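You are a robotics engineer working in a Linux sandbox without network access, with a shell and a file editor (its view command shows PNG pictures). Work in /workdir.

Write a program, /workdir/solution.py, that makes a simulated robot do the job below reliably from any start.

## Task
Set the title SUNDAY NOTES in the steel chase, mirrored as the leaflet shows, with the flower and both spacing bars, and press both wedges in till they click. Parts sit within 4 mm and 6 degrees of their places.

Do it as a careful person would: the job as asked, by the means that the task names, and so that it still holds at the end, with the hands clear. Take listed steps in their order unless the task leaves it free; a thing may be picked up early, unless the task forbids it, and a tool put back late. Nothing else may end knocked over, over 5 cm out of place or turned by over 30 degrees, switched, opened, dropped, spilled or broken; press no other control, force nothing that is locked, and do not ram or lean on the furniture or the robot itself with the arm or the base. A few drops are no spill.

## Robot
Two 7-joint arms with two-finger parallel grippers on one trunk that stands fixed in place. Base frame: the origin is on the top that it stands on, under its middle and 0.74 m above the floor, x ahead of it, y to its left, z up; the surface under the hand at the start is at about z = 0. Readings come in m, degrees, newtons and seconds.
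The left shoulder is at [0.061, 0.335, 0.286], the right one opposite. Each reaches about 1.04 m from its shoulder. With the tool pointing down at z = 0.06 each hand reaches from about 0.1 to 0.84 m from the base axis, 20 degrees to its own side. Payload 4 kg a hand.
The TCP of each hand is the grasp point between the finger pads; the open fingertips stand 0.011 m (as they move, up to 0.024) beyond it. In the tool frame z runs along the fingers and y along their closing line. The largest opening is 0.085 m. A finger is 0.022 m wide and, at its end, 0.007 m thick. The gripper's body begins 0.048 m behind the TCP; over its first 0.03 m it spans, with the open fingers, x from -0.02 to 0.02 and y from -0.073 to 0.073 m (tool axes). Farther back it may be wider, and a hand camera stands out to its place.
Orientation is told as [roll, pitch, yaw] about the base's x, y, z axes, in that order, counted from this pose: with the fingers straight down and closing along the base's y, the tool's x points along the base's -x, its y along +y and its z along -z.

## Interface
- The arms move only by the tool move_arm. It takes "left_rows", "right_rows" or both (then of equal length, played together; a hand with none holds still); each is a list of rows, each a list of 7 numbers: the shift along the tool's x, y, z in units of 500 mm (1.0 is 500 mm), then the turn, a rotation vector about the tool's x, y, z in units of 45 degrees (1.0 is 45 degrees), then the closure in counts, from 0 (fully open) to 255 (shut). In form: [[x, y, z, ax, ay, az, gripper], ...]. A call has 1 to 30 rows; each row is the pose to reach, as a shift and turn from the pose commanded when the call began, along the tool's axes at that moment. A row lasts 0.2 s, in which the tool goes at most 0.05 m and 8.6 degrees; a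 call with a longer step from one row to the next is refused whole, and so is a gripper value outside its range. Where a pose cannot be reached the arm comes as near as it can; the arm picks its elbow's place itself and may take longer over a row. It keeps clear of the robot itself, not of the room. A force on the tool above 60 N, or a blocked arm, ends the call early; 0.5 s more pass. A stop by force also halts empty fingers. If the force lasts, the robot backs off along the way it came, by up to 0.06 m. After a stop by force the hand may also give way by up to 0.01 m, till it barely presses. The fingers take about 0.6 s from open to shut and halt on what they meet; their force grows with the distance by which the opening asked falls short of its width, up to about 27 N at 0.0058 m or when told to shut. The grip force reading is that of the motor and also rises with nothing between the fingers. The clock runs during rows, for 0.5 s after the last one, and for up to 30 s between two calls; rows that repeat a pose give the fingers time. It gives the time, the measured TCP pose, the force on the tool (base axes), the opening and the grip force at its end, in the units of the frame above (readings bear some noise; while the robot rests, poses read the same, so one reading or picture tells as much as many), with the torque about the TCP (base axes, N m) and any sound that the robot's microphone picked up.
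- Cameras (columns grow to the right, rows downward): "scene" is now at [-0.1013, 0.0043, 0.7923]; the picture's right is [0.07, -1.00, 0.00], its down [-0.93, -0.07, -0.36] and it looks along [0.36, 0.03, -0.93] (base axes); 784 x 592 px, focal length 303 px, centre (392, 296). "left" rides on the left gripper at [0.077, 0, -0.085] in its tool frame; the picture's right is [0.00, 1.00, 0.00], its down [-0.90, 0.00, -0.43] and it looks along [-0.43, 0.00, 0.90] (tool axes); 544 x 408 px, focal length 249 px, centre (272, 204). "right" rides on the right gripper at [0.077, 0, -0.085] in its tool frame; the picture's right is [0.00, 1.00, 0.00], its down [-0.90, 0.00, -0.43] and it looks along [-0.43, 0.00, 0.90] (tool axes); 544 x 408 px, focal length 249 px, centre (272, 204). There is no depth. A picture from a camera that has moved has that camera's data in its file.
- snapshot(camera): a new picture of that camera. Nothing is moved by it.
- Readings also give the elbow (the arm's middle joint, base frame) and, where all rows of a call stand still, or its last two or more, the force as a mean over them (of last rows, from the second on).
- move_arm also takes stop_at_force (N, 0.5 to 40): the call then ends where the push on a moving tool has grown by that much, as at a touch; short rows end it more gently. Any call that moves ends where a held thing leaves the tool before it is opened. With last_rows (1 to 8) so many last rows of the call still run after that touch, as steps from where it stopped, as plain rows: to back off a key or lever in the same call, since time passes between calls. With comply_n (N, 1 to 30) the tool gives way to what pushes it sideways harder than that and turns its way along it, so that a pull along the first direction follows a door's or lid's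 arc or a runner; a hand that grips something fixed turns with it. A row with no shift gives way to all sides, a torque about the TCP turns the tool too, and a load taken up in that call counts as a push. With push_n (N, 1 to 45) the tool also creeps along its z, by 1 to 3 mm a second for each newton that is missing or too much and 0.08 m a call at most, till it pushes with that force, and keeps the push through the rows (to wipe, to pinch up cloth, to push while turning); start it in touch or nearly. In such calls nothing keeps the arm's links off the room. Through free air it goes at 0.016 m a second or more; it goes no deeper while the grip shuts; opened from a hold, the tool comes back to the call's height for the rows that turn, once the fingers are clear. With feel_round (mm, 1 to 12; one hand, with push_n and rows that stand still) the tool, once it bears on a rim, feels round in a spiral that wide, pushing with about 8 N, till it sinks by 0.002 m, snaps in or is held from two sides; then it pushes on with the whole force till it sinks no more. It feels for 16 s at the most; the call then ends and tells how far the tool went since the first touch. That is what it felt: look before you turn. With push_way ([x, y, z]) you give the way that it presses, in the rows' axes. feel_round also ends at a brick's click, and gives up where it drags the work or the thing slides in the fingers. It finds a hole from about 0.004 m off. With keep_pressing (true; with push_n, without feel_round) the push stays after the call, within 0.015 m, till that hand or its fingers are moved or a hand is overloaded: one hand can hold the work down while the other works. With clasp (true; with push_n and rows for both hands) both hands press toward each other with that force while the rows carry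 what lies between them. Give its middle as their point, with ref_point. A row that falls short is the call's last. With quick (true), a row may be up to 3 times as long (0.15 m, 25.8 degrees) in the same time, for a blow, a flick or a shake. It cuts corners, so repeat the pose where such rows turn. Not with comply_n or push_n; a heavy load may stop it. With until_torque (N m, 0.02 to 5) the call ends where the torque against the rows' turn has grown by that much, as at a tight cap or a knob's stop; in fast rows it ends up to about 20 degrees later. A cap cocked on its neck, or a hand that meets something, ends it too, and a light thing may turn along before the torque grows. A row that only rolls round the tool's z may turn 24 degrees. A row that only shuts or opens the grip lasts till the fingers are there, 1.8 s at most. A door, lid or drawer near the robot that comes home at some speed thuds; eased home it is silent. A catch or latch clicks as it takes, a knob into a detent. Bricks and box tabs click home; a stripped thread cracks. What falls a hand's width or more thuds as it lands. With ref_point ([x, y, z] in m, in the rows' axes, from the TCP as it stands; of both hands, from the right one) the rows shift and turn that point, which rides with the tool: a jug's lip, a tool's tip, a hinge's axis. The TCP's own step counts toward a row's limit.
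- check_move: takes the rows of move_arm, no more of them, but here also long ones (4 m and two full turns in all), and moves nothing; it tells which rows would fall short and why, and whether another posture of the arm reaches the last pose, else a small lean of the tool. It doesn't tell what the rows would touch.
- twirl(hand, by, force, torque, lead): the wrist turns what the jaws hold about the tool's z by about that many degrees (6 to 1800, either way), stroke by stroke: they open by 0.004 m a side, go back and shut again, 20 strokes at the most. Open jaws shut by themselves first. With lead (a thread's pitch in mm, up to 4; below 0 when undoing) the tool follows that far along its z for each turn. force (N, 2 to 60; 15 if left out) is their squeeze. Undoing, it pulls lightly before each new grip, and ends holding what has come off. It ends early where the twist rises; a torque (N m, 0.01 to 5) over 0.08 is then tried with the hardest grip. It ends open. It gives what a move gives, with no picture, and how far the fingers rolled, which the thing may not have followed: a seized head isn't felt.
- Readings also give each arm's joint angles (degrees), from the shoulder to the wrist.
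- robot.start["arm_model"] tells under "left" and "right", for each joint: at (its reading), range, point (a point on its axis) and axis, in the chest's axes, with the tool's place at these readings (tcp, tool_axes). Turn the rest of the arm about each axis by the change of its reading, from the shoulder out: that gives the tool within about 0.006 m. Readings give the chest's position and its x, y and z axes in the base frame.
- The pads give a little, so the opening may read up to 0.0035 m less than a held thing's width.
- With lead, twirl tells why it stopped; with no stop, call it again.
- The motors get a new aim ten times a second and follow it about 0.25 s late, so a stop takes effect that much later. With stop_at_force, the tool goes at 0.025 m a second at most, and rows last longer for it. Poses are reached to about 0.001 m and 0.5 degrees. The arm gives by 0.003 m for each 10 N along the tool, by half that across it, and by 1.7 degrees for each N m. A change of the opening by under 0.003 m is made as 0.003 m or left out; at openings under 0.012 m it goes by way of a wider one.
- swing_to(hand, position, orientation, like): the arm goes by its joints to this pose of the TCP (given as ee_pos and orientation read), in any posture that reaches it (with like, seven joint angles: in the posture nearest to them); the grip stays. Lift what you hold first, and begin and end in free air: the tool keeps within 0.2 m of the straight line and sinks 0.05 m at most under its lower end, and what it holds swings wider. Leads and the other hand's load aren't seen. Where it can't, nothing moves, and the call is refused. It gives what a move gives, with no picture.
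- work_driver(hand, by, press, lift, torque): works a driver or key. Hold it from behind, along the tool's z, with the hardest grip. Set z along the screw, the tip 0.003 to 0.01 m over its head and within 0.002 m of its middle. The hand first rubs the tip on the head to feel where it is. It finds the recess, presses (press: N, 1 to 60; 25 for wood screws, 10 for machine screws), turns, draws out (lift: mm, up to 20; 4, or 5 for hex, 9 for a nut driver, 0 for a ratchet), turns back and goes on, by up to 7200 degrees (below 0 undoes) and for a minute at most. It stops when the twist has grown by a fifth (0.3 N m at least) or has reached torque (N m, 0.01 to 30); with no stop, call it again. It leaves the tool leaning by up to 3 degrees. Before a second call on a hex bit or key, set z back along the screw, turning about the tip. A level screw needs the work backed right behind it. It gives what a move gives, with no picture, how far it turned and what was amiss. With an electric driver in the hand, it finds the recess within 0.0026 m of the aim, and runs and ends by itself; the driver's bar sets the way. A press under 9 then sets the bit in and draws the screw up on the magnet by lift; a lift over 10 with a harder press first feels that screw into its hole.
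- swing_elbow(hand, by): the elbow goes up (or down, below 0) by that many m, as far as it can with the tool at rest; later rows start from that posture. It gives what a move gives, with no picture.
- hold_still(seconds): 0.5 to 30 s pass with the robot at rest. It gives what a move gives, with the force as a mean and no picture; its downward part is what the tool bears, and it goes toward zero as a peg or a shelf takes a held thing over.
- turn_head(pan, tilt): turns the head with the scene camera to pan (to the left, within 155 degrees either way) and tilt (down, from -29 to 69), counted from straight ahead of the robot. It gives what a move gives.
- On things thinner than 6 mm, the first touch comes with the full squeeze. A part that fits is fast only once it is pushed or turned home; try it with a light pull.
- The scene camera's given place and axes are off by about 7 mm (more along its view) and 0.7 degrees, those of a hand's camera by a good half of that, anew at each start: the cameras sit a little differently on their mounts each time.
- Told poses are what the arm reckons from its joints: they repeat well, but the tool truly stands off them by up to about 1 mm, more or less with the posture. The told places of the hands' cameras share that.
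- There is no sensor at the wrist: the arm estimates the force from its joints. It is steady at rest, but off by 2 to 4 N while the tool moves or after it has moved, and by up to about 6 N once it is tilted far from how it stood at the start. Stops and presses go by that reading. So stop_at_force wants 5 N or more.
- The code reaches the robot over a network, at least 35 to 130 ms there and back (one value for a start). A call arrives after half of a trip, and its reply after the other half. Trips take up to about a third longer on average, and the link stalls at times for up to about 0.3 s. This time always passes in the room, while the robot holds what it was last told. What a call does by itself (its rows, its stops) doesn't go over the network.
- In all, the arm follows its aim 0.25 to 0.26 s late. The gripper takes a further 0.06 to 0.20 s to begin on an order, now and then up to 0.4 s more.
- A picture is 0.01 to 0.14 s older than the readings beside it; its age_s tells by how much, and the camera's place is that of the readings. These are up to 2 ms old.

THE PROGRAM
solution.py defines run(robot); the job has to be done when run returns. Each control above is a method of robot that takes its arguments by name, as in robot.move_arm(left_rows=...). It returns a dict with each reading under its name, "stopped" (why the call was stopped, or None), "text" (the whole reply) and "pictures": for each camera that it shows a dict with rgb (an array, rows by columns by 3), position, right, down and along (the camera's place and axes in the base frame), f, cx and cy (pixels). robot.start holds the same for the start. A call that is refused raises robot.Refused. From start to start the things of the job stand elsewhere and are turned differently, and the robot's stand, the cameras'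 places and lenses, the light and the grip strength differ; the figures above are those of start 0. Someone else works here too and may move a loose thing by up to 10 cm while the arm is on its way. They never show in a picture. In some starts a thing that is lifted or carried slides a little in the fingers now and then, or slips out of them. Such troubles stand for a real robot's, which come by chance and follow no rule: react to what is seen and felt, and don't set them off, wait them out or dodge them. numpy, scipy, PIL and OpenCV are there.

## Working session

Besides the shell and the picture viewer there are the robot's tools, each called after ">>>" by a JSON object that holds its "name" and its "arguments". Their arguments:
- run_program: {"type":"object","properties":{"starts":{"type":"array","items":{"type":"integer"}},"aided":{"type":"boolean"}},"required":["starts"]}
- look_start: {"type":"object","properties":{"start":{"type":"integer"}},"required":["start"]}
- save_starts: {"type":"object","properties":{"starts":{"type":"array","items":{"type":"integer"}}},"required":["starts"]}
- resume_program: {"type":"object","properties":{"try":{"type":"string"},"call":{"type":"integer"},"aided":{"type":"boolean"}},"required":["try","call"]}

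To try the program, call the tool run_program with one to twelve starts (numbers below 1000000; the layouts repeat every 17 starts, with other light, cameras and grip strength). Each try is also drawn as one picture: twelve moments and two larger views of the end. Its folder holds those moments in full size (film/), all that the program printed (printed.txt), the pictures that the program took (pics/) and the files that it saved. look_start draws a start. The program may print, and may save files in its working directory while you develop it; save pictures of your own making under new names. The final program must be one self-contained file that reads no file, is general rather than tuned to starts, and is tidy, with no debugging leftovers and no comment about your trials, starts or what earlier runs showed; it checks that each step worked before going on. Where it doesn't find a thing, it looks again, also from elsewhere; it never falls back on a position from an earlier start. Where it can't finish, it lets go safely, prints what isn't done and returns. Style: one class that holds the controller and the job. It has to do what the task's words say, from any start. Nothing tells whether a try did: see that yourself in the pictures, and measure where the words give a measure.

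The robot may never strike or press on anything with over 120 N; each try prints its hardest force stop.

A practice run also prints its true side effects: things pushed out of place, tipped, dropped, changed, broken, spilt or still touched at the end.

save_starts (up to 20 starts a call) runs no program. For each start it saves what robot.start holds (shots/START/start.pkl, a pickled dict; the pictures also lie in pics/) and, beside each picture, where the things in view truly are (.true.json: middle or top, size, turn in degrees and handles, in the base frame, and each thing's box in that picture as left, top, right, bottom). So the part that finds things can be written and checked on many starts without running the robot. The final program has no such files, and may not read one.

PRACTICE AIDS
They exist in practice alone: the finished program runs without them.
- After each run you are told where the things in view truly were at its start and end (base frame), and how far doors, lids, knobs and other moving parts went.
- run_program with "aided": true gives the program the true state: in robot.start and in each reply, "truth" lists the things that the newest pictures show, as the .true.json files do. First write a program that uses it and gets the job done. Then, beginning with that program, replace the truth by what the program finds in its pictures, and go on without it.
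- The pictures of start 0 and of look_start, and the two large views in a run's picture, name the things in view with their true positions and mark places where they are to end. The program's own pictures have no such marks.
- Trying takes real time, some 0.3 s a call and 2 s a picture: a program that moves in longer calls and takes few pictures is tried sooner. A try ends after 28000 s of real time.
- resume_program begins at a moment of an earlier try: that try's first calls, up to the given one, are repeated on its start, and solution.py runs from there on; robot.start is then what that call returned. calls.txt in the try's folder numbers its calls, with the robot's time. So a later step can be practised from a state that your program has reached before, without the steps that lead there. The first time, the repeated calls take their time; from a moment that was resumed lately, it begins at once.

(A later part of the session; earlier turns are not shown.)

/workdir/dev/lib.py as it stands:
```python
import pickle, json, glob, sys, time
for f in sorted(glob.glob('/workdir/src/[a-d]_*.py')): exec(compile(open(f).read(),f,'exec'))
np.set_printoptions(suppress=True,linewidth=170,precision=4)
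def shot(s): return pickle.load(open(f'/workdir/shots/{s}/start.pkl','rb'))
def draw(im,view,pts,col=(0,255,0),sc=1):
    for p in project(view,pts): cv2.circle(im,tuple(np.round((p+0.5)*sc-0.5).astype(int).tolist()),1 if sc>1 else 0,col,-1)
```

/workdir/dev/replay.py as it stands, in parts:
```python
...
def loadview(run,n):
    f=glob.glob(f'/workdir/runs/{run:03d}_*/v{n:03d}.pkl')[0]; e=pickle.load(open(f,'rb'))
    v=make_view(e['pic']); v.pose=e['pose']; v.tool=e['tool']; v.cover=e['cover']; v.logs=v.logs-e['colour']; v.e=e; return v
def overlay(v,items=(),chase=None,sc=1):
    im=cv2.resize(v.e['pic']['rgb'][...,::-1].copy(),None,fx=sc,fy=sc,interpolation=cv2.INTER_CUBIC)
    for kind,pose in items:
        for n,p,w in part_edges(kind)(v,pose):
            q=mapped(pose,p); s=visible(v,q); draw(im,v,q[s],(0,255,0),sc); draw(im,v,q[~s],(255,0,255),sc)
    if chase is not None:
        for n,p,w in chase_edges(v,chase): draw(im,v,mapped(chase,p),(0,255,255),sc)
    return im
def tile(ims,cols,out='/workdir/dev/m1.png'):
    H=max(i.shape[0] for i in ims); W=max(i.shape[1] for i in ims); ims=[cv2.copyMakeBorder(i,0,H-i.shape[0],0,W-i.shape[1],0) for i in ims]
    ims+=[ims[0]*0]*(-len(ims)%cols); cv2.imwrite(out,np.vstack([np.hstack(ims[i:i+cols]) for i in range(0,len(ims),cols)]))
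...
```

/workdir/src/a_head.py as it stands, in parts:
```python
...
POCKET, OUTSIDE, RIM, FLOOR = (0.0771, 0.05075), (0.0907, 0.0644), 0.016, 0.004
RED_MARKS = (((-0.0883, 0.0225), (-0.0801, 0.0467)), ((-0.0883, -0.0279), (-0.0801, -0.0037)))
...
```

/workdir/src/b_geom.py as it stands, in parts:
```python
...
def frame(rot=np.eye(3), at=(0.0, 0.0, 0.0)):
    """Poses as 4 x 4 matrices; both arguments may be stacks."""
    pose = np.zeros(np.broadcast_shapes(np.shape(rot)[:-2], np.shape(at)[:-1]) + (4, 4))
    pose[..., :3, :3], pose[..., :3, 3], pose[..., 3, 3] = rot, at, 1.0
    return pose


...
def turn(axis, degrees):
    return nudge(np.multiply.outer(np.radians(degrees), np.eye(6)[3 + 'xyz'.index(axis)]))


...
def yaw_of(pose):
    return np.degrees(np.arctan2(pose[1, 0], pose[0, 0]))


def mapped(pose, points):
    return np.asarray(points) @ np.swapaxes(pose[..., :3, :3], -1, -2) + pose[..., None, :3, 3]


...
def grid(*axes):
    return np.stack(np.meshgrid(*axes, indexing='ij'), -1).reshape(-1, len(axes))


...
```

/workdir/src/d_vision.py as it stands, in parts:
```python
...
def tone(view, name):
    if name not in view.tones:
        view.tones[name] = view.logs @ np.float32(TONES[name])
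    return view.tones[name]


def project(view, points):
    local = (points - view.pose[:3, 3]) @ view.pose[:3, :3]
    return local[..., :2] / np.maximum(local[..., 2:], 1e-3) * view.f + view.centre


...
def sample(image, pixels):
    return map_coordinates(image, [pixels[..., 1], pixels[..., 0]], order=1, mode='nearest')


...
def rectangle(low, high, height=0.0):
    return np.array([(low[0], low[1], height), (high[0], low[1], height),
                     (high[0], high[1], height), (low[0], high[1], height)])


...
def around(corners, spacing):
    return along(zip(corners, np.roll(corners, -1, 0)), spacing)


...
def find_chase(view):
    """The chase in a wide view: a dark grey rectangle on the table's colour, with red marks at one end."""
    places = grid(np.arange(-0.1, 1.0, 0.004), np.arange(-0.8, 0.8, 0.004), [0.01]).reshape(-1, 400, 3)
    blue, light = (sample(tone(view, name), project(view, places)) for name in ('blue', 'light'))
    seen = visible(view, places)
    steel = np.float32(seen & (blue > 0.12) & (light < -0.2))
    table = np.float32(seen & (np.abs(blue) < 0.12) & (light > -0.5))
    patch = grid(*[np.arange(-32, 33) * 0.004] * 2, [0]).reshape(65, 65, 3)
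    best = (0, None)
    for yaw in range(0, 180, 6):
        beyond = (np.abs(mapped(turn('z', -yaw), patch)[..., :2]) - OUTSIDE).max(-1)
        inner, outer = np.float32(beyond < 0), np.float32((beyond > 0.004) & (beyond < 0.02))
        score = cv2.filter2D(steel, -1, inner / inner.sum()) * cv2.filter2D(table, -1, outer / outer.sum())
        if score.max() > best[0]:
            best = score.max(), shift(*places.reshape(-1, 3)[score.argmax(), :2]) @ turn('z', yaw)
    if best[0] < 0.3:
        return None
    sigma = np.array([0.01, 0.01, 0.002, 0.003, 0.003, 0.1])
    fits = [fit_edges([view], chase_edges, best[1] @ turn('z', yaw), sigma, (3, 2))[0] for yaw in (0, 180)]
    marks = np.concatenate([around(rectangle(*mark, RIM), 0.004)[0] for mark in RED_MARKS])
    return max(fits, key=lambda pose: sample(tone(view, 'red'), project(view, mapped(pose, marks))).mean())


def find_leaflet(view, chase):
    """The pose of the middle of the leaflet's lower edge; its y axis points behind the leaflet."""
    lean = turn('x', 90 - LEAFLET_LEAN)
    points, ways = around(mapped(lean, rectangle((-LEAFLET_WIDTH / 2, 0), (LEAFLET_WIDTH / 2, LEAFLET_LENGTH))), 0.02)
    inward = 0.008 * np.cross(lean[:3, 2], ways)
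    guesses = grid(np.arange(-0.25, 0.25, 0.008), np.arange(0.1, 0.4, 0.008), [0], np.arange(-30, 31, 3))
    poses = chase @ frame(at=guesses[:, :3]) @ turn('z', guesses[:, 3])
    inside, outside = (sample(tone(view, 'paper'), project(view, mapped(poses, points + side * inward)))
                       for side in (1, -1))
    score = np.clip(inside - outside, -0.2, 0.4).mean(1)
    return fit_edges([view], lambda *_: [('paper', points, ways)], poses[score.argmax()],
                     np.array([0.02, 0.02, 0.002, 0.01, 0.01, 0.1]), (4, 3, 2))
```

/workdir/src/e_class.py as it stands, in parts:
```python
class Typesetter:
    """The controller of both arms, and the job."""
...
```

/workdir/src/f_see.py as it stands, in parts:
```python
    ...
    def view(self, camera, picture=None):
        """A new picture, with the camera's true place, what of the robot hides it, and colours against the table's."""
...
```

```bash
cd /workdir && grep -v '  v[0-9]*:' runs/017_start9/trace.txt | sed -n '/take bar/,$p' | cut -c1-170 | head -50; echo ------; grep -v '  v[0-9]*:' runs/017_start12/trace.txt | cut -c1-170 | head -60
```

```text
 239 take bar left [-417.   -64.3    7.6] lean 10 cost 2.1
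 245   taken True v37 [239.7 366.3   6.9] tilt 0.0 width 18.1
 256   v38 load moved [ 0.  -0.1  0.4] [ 0.  -0.5 -0. ]
 256   v38 chase [ 0.1  0.1 -0.1] -0.37
 258     at [-3.2 -3.4 15. ] [0.  0.2 0. ] force [0.7 0.3 1.4]
 259     at [-2.7  0.4 14.6] [0.  0.1 0. ] force [-0.2  0.7 -0.2]
 260     at [-2.9 -0.1  8.4] [-0.1  4.7  0. ] force [-0.2  1.3  0.5]
 260     at [ 0.  -0.4  8.7] [-0.1  4.6  0. ] force [-2.7  0.6  0.9]
 262     at [ 0.1 -0.4  4.4] [ 0.   2.  -0.1] force [-3.1  1.6  1.8]
 264   let go [ 0.1 -0.4  4.4] [ 0.   2.  -0.1] force [-3.1  1.6  1.8]
 265   verify [-0.5 -0.8  0.2] [-0.1 -1.1  0. ] 0.93
 268 take N left [-309.   171.2   10.7] lean 0 cost 0.3
 274   taken True v41 [476.4 257.4  11.7] tilt 0.0 width 32.1
 292    ! swing_to stopped (left hand): the held thing left the tool; the commanded pose  
 292 TROUBLE RuntimeError: stopped (left hand): the held thing left the tool; the commanded pose is now ['advance', 'set_part', 'travel', 'swing_over', 'swing_to_any', 's
 294 examine N [-176.8    7.8   13.3] 0
 304   swing left 5 s
 304 examine block [-304.  -258.    13.3] 0
 317 take block right [-305.5 -260.6   11.5] lean 30 cost 1.9
 318 TROUBLE RuntimeError: the arm fell short ['advance', 'rearrange', 'take', 'take', 'go']
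 322 take block right [-305.5 -260.6   11.5] lean 30 cost 1.8
 323 TROUBLE RuntimeError: the arm fell short ['advance', 'rearrange', 'take', 'take', 'go']
 327 take block right [-305.5 -260.6   11.5] lean 30 cost 1.8
 328 TROUBLE RuntimeError: the arm fell short ['advance', 'rearrange', 'take', 'take', 'go']
 331 take block right [-305.5 -260.6   11.5] lean 30 cost 1.8
 333 TROUBLE RuntimeError: the arm fell short ['advance', 'rearrange', 'take', 'take', 'go']
 336 take block right [-305.5 -260.6   11.5] lean 30 cost 1.8
 338 TROUBLE RuntimeError: the arm fell short ['advance', 'rearrange', 'take', 'take', 'go']
 341 take block right [-305.5 -260.6   11.5] lean 30 cost 1.9
 343 TROUBLE RuntimeError: the arm fell short ['advance', 'rearrange', 'take', 'take', 'go']
 346 take block right [-305.5 -260.6   11.5] lean 30 cost 1.8
 348 TROUBLE RuntimeError: the arm fell short ['advance', 'rearrange', 'take', 'take', 'go']
 351 take block right [-305.5 -260.6   11.5] lean 30 cost 1.8
 352 TROUBLE RuntimeError: the arm fell short ['advance', 'rearrange', 'take', 'take', 'go']
 356 take block right [-305.5 -260.6   11.5] lean 30 cost 1.8
 357 TROUBLE RuntimeError: the arm fell short ['advance', 'rearrange', 'take', 'take', 'go']
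 361 take block right [-305.5 -260.6   11.5] lean 30 cost 1.8
 362 TROUBLE RuntimeError: the arm fell short ['advance', 'rearrange', 'take', 'take', 'go']
 365 take block right [-305.5 -260.6   11.5] lean 30 cost 1.9
 367 TROUBLE RuntimeError: the arm fell short ['advance', 'rearrange', 'take', 'take', 'go']
 370 take block right [-305.5 -260.6   11.5] lean 30 cost 1.8
 372 TROUBLE RuntimeError: the arm fell short ['advance', 'rearrange', 'take', 'take', 'go']
 381   swing right 8 s
------
  10   swing left 10 s
  13   swing right 3 s
  18   v2 chase [-0.   2.4 -0. ] 0.01
  24 take U right [-80.1  87.   10.5] lean 1 cost 0.2
  31   taken True v4 [404.  129.3  12.6] tilt 0.0 width 23.1
  40   put aside [-75.  125.   11.5]
  45 take E right [-53.5  -2.8  12.1] lean 5 cost 0.9
  52   taken True v6 [316.1 104.3  15.8] tilt 0.0 width 19.9
  68   put aside [125.   75.   11.5]
  68 examine bar [ 75.4 105.    7.9] 0
  76 take bar right [ 73.4 104.7   7.2] lean 3 cost 0.3
  83   taken True v9 [422.8 -24.    7.7] tilt 0.0 width 18.1
  87    ! move_arm stopped in row 10 (right hand): the held thing left the tool; the comm 
  87 TROUBLE RuntimeError: stopped in row 10 (right hand): the held thing left the tool; the commanded  ['advance', 'rearrange', 'put_aside', 'put_aside', 'travel', 'swee
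  94 take S right [-145.6  143.1    9.9] lean 2 cost 0.5
 101   taken True v11 [460.6 195.8  12.6] tilt 0.0 width 31.9
 105   v12 load moved [-0.7 -0.1 -1. ] [ 0.1  2.  -0.1]
 105   v12 chase [ 0.1  3.4 -0.3] -0.05
 108    ! move_arm stopped in row 7 (right hand): the force on the tool changed by as muc 
 108 TROUBLE RuntimeError: stopped in row 7 (right hand): the force on the tool changed by as much as w ['advance', 'set_part']
 118   put aside [ 75.  125.   11.5]
 118 examine S [ 75.  125.   11.5] 0
 124 take S right [ 74.3 125.1  10.3] lean 6 cost 0.3
 131   taken True v15 [446.5 -25.7  11.5] tilt 0.0 width 31.9
 133   v16 load moved [-0.7  0.1 -0.2] [ 0.1  1.6 -0. ]
 133   v16 chase [ 0.2  4.  -0.3] -0.08
 136    ! move_arm stopped in row 7 (right hand): the force on the tool changed by as muc 
 136 TROUBLE RuntimeError: stopped in row 7 (right hand): the force on the tool changed by as much as w ['advance', 'set_part']
 144   put aside [ 75.  125.   11.5]
 144 examine S [ 75.  125.   11.5] 0
 150 take S right [ 76.1 125.4  10.2] lean 4 cost 0.3
 157   taken True v19 [447.  -27.4  11.8] tilt 0.0 width 31.9
 159   v20 load moved [-0.8  0.  -0.5] [ 0.1  1.3 -0. ]
 159   v20 chase [ 0.1  4.  -0.3] 0.08
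 162    ! move_arm stopped in row 7 (right hand): the force on the tool changed by as muc 
 162 TROUBLE RuntimeError: stopped in row 7 (right hand): the force on the tool changed by as much as w ['advance', 'set_part']
 172   put aside [ 75.  125.   11.5]
 172 examine S [ 75.  125.   11.5] 0
 178 take S right [ 74.8 125.1  10.9] lean 5 cost 0.3
 185   taken True v23 [447.3 -25.9  11.4] tilt 0.0 width 31.9
 187   v24 load moved [-0.8 -0.  -0.5] [-0.   0.8 -0.1]
 187   v24 chase [ 0.   4.2 -0.2] -0.25
 190    ! move_arm stopped in row 7 (right hand): the force on the tool changed by as muc 
 190 TROUBLE RuntimeError: stopped in row 7 (right hand): the force on the tool changed by as much as w ['advance', 'set_part']
 198   put aside [ 75.  125.   11.5]
 198 examine S [ 75.  125.   11.5] 0
 204 take S right [ 75.5 125.4  10.1] lean 5 cost 0.3
 212   taken True v27 [447.1 -26.7  11. ] tilt 0.0 width 31.9
 213   v28 load moved [-0.8  0.   0.1] [0.1 1.5 0. ]
 213   v28 chase [ 0.1  4.1 -0.3] -0.37
 217    ! move_arm stopped in row 7 (right hand): the force on the tool changed by as muc 
 217 TROUBLE RuntimeError: stopped in row 7 (right hand): the force on the tool changed by as much as w ['advance', 'set_part']
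 225   put aside [ 75.  125.   11.5]
 225 examine S [ 75.  125.   11.5] 0
 231 take S right [ 75.1 125.4  10.6] lean 5 cost 0.3
 238   taken True v31 [446.7 -27.   11.5] tilt 0.0 width 31.9
 240   v32 load moved [-0.6 -0.1 -0. ] [ 0.   1.8 -0.1]
 240   v32 chase [ 0.1  4.1 -0.2] -0.15
 244    ! move_arm stopped in row 7 (right hand): the force on the tool changed by as muc 
 244 TROUBLE RuntimeError: stopped in row 7 (right hand): the force on the tool changed by as much as w ['advance', 'set_part']
```

```bash
cd /workdir && rm -rf runs/016*/pics; mv runs/017_start12 runs/117_start12; python - <<'EOF'
import sys; sys.argv=['x']
exec(open('/workdir/dev/replay.py').read())
ims=[]
v=loadview(117,2); v2=loadview(117,12); v3=loadview(117,16)
c=loadview(117,3).e['chase']
for v in (v,v2): ims.append(overlay(v,[],c,sc=2))
tile(ims,2)
EOF
```

```text
(no output)
```

View /workdir/dev/m1.png

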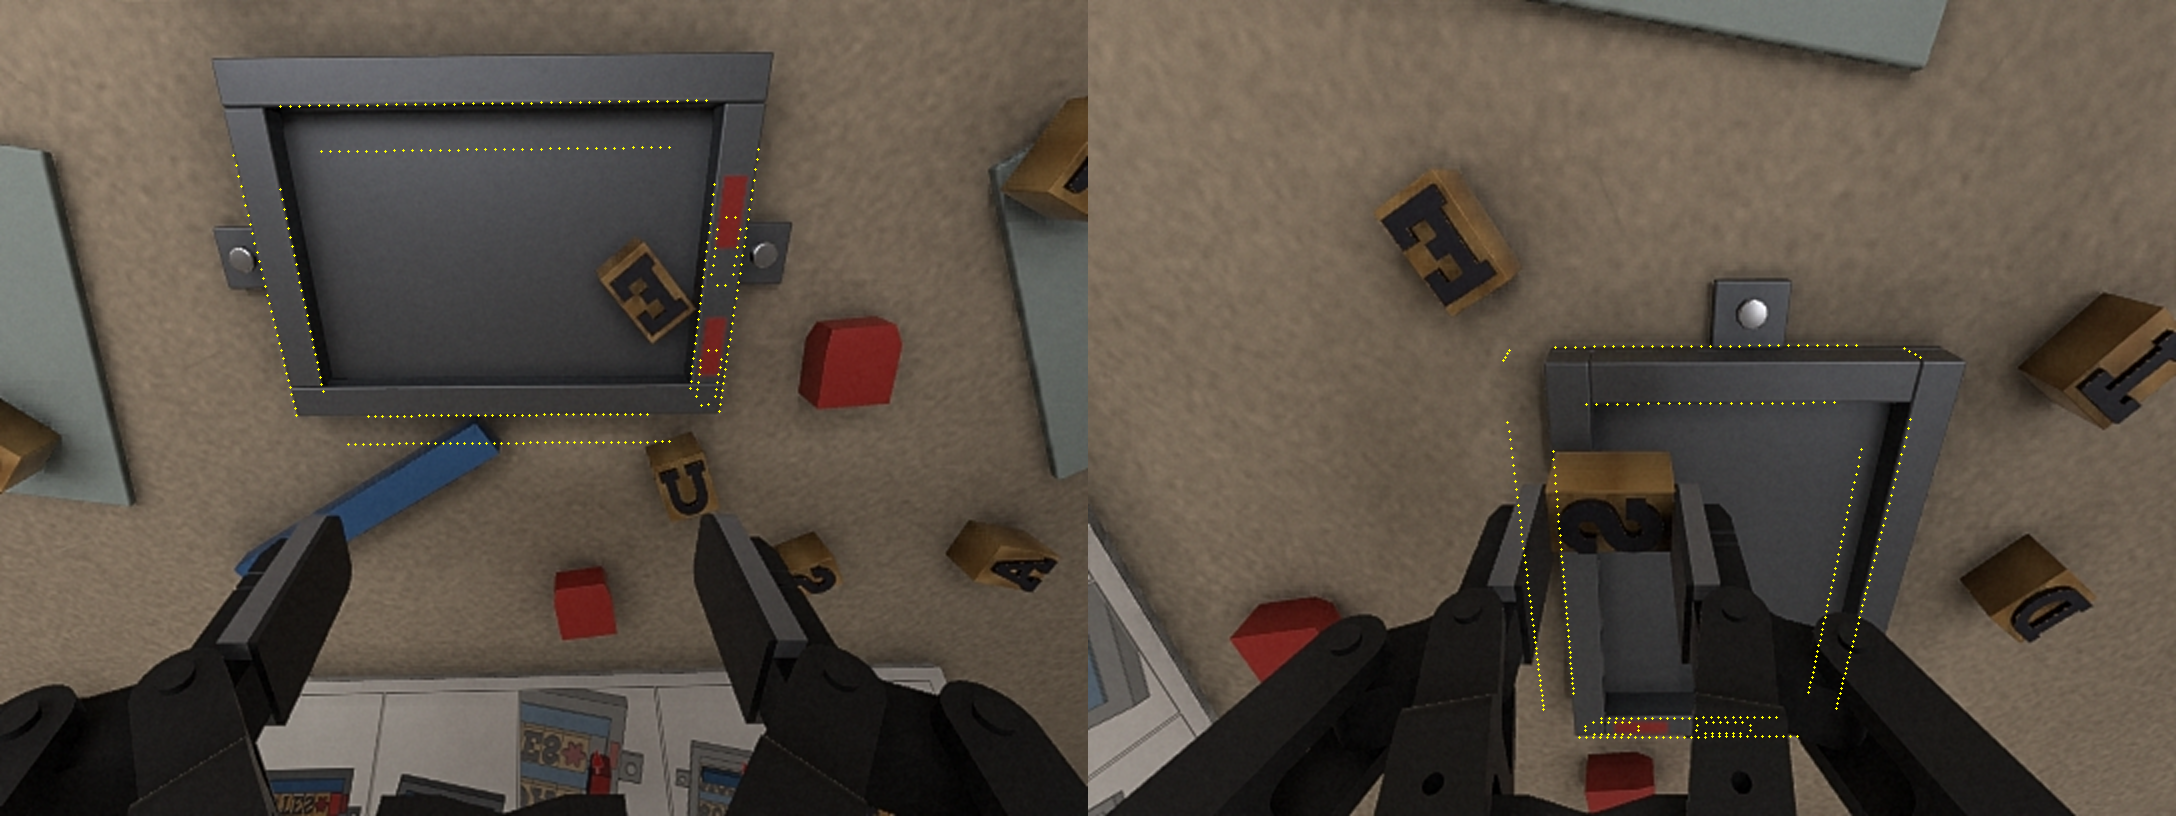

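```bash
cd /workdir && python - <<'EOF'
p='src/d_vision.py'; s=open(p).read()
old=s[s.index("    sigma = np.array([0.01, 0.01, 0.002, 0.003, 0.003, 0.1])"):s.index("def find_leaflet")]
new='''    sigma = np.array([0.01, 0.01, 0.002, 0.003, 0.003, 0.1])
    guesses = best[1] @ frame(at=grid(*[np.arange(-0.018, 0.02, 0.006)] * 2, [0]))
    pose, share = max((fit_edges([view], chase_edges, guess, sigma, (4, 2)) for guess in guesses), key=lambda fit: fit[1])
    marks = np.concatenate([around(rectangle(*mark, RIM), 0.004)[0] for mark in RED_MARKS])
    pose = max(pose, pose @ turn('z', 180),
               key=lambda twin: sample(tone(view, 'red'), project(view, mapped(twin, marks))).mean())
    pose, share = fit_edges([view], chase_edges, pose, sigma, (3, 2))
    return pose if share > 0.5 else None


'''
s=s.replace(old,new); open(p,'w').write(s)
EOF
cat > dev/t14.py <<'EOF'
exec(open('/workdir/dev/replay.py').read())
S=[]
_f=fit_edges
def fit_edges(*a,**k):
    r=_f(*a,**k); S.append(r[1]); return r
for run,n in [(117,2),(17,2),(16,2),(16,9),(15,2),(14,2)]:
    v=loadview(run,n); t=time.time(); c=find_chase(v); print(run,n,(c[:3,3]*1e3).round(1),round(yaw_of(c),2),round(S[-1],2),np.sort(S[-50:-1])[::-1][::6].round(2),round(time.time()-t,1))
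exec(open('/workdir/src/e_class.py').read()+open('/workdir/src/f_see.py').read())
out=[]
for s in range(57):
    st=shot(s); d=Typesetter(Record(start=st)); v=d.view('scene',st['pictures']['scene']); c=find_chase(v); out.append((s%17,*(c[:2,3]*1e3).round(),round(yaw_of(c)),round(S[-1],2)) if c is not None else (s%17,'None',S[-1]))
out.sort(key=lambda o:o[0])
for l in range(17): print(l,' '.join(str(np.array(o[1:])) for o in out if o[0]==l))
EOF
python dev/t14.py; python dev/replay.py 17 43 44 45; ls runs/017_start9/*.pkl | tail -3; grep -A4 'examine N \[-176' runs/017_start9/trace.txt
```

```text
117 2 [304.1  49.5   1. ] -90.04 0.82 [0.77 0.51 0.44 0.36 0.32 0.17 0.13 0.09 0.05] 0.8
17 2 [304.2 -50.3   1. ] -90.08 0.84 [0.77 0.52 0.47 0.43 0.36 0.23 0.2  0.18 0.12] 0.8
16 2 [304.2 -50.1   1. ] -90.07 0.86 [0.75 0.54 0.47 0.43 0.35 0.27 0.21 0.18 0.09] 0.8
16 9 [304.7 -50.6   0.8] -89.81 0.86 [0.73 0.52 0.44 0.43 0.28 0.24 0.21 0.15 0.11] 0.8
15 2 [304.6 -50.6   1.1] -89.89 0.91 [0.85 0.6  0.54 0.39 0.29 0.21 0.16 0.13 0.09] 0.8
14 2 [304.6 -50.7   1. ] -89.95 0.88 [0.82 0.6  0.53 0.42 0.32 0.23 0.18 0.15 0.09] 0.8
0 [316.    36.   -91.     0.78] [306.    41.   -90.     0.89] [306.    62.   -89.     0.81] [312.    58.   -90.     0.83]
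1 [304.    54.   -90.     0.79] [312.    64.   -90.     0.75] [297.    39.   -91.     0.81] [295.   56.  -90.    0.8]
2 [253.   307.   -90.     0.81] [249.   296.   -89.     0.74] [266.   310.   -90.     0.77] [251.   297.   -90.     0.77]
3 [317.   -48.   -91.     0.78] [297.   -52.   -91.     0.82] [304.   -51.   -90.     0.77] [298.   -41.   -91.     0.75]
4 [ 494.     49.   -180.      0.79] [497.    49.   179.     0.85] [ 493.    54.  -180.     0.9] [486.    40.   180.     0.81]
5 [ 592.     42.   -180.      0.87] [609.    27.   180.     0.88] [597.    52.   180.     0.84] [600.    35.   179.     0.78]
6 [303.   145.   -90.     0.79] [299.   163.   -90.     0.77] [308.   155.   -90.     0.86]
7 [510.    40.   180.     0.82] [ 498.     45.   -179.      0.88] [ 490.     46.   -180.      0.84]
8 [257.    55.   -90.     0.58] [251.    44.   -89.     0.87] [260.    53.   -89.     0.89]
9 [305.   -51.   -89.     0.78] [309.   -43.   -90.     0.77] [302.   -43.   -90.     0.83]
10 [298.    2.  -90.    0.8] [319.    -7.   -91.     0.79] [298.     3.   -90.     0.82]
11 [260.   140.   -90.     0.81] [266.   149.   -90.     0.83] [251.   164.   -91.     0.77]
12 [309.    61.   -90.     0.76] [307.    54.   -90.     0.88] [300.    59.   -89.     0.84]
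13 [322.   145.   -90.     0.85] [295.  147.  -90.    0.8] [288.   141.   -90.     0.77]
14 [ 607.     50.   -180.      0.83] [599.    31.   179.     0.86] [ 599.     40.   -180.      0.85]
15 [302.   -50.   -90.     0.85] [298.   -44.   -90.     0.78] [302.   -43.   -90.     0.86]
16 [308.   158.   -90.     0.82] [308.   150.   -90.     0.77] [308.   135.   -90.     0.79]
runs/017_start9/v054.pkl
runs/017_start9/v055.pkl
runs/017_start9/v056.pkl
 294 examine N [-176.8    7.8   13.3] 0
 298   v42: wedge wedge * O T E S bar?
 304   swing left 5 s
 304   v43: wedge wedge * O T E S bar? block?
 304 examine block [-304.  -258.    13.3] 0
```

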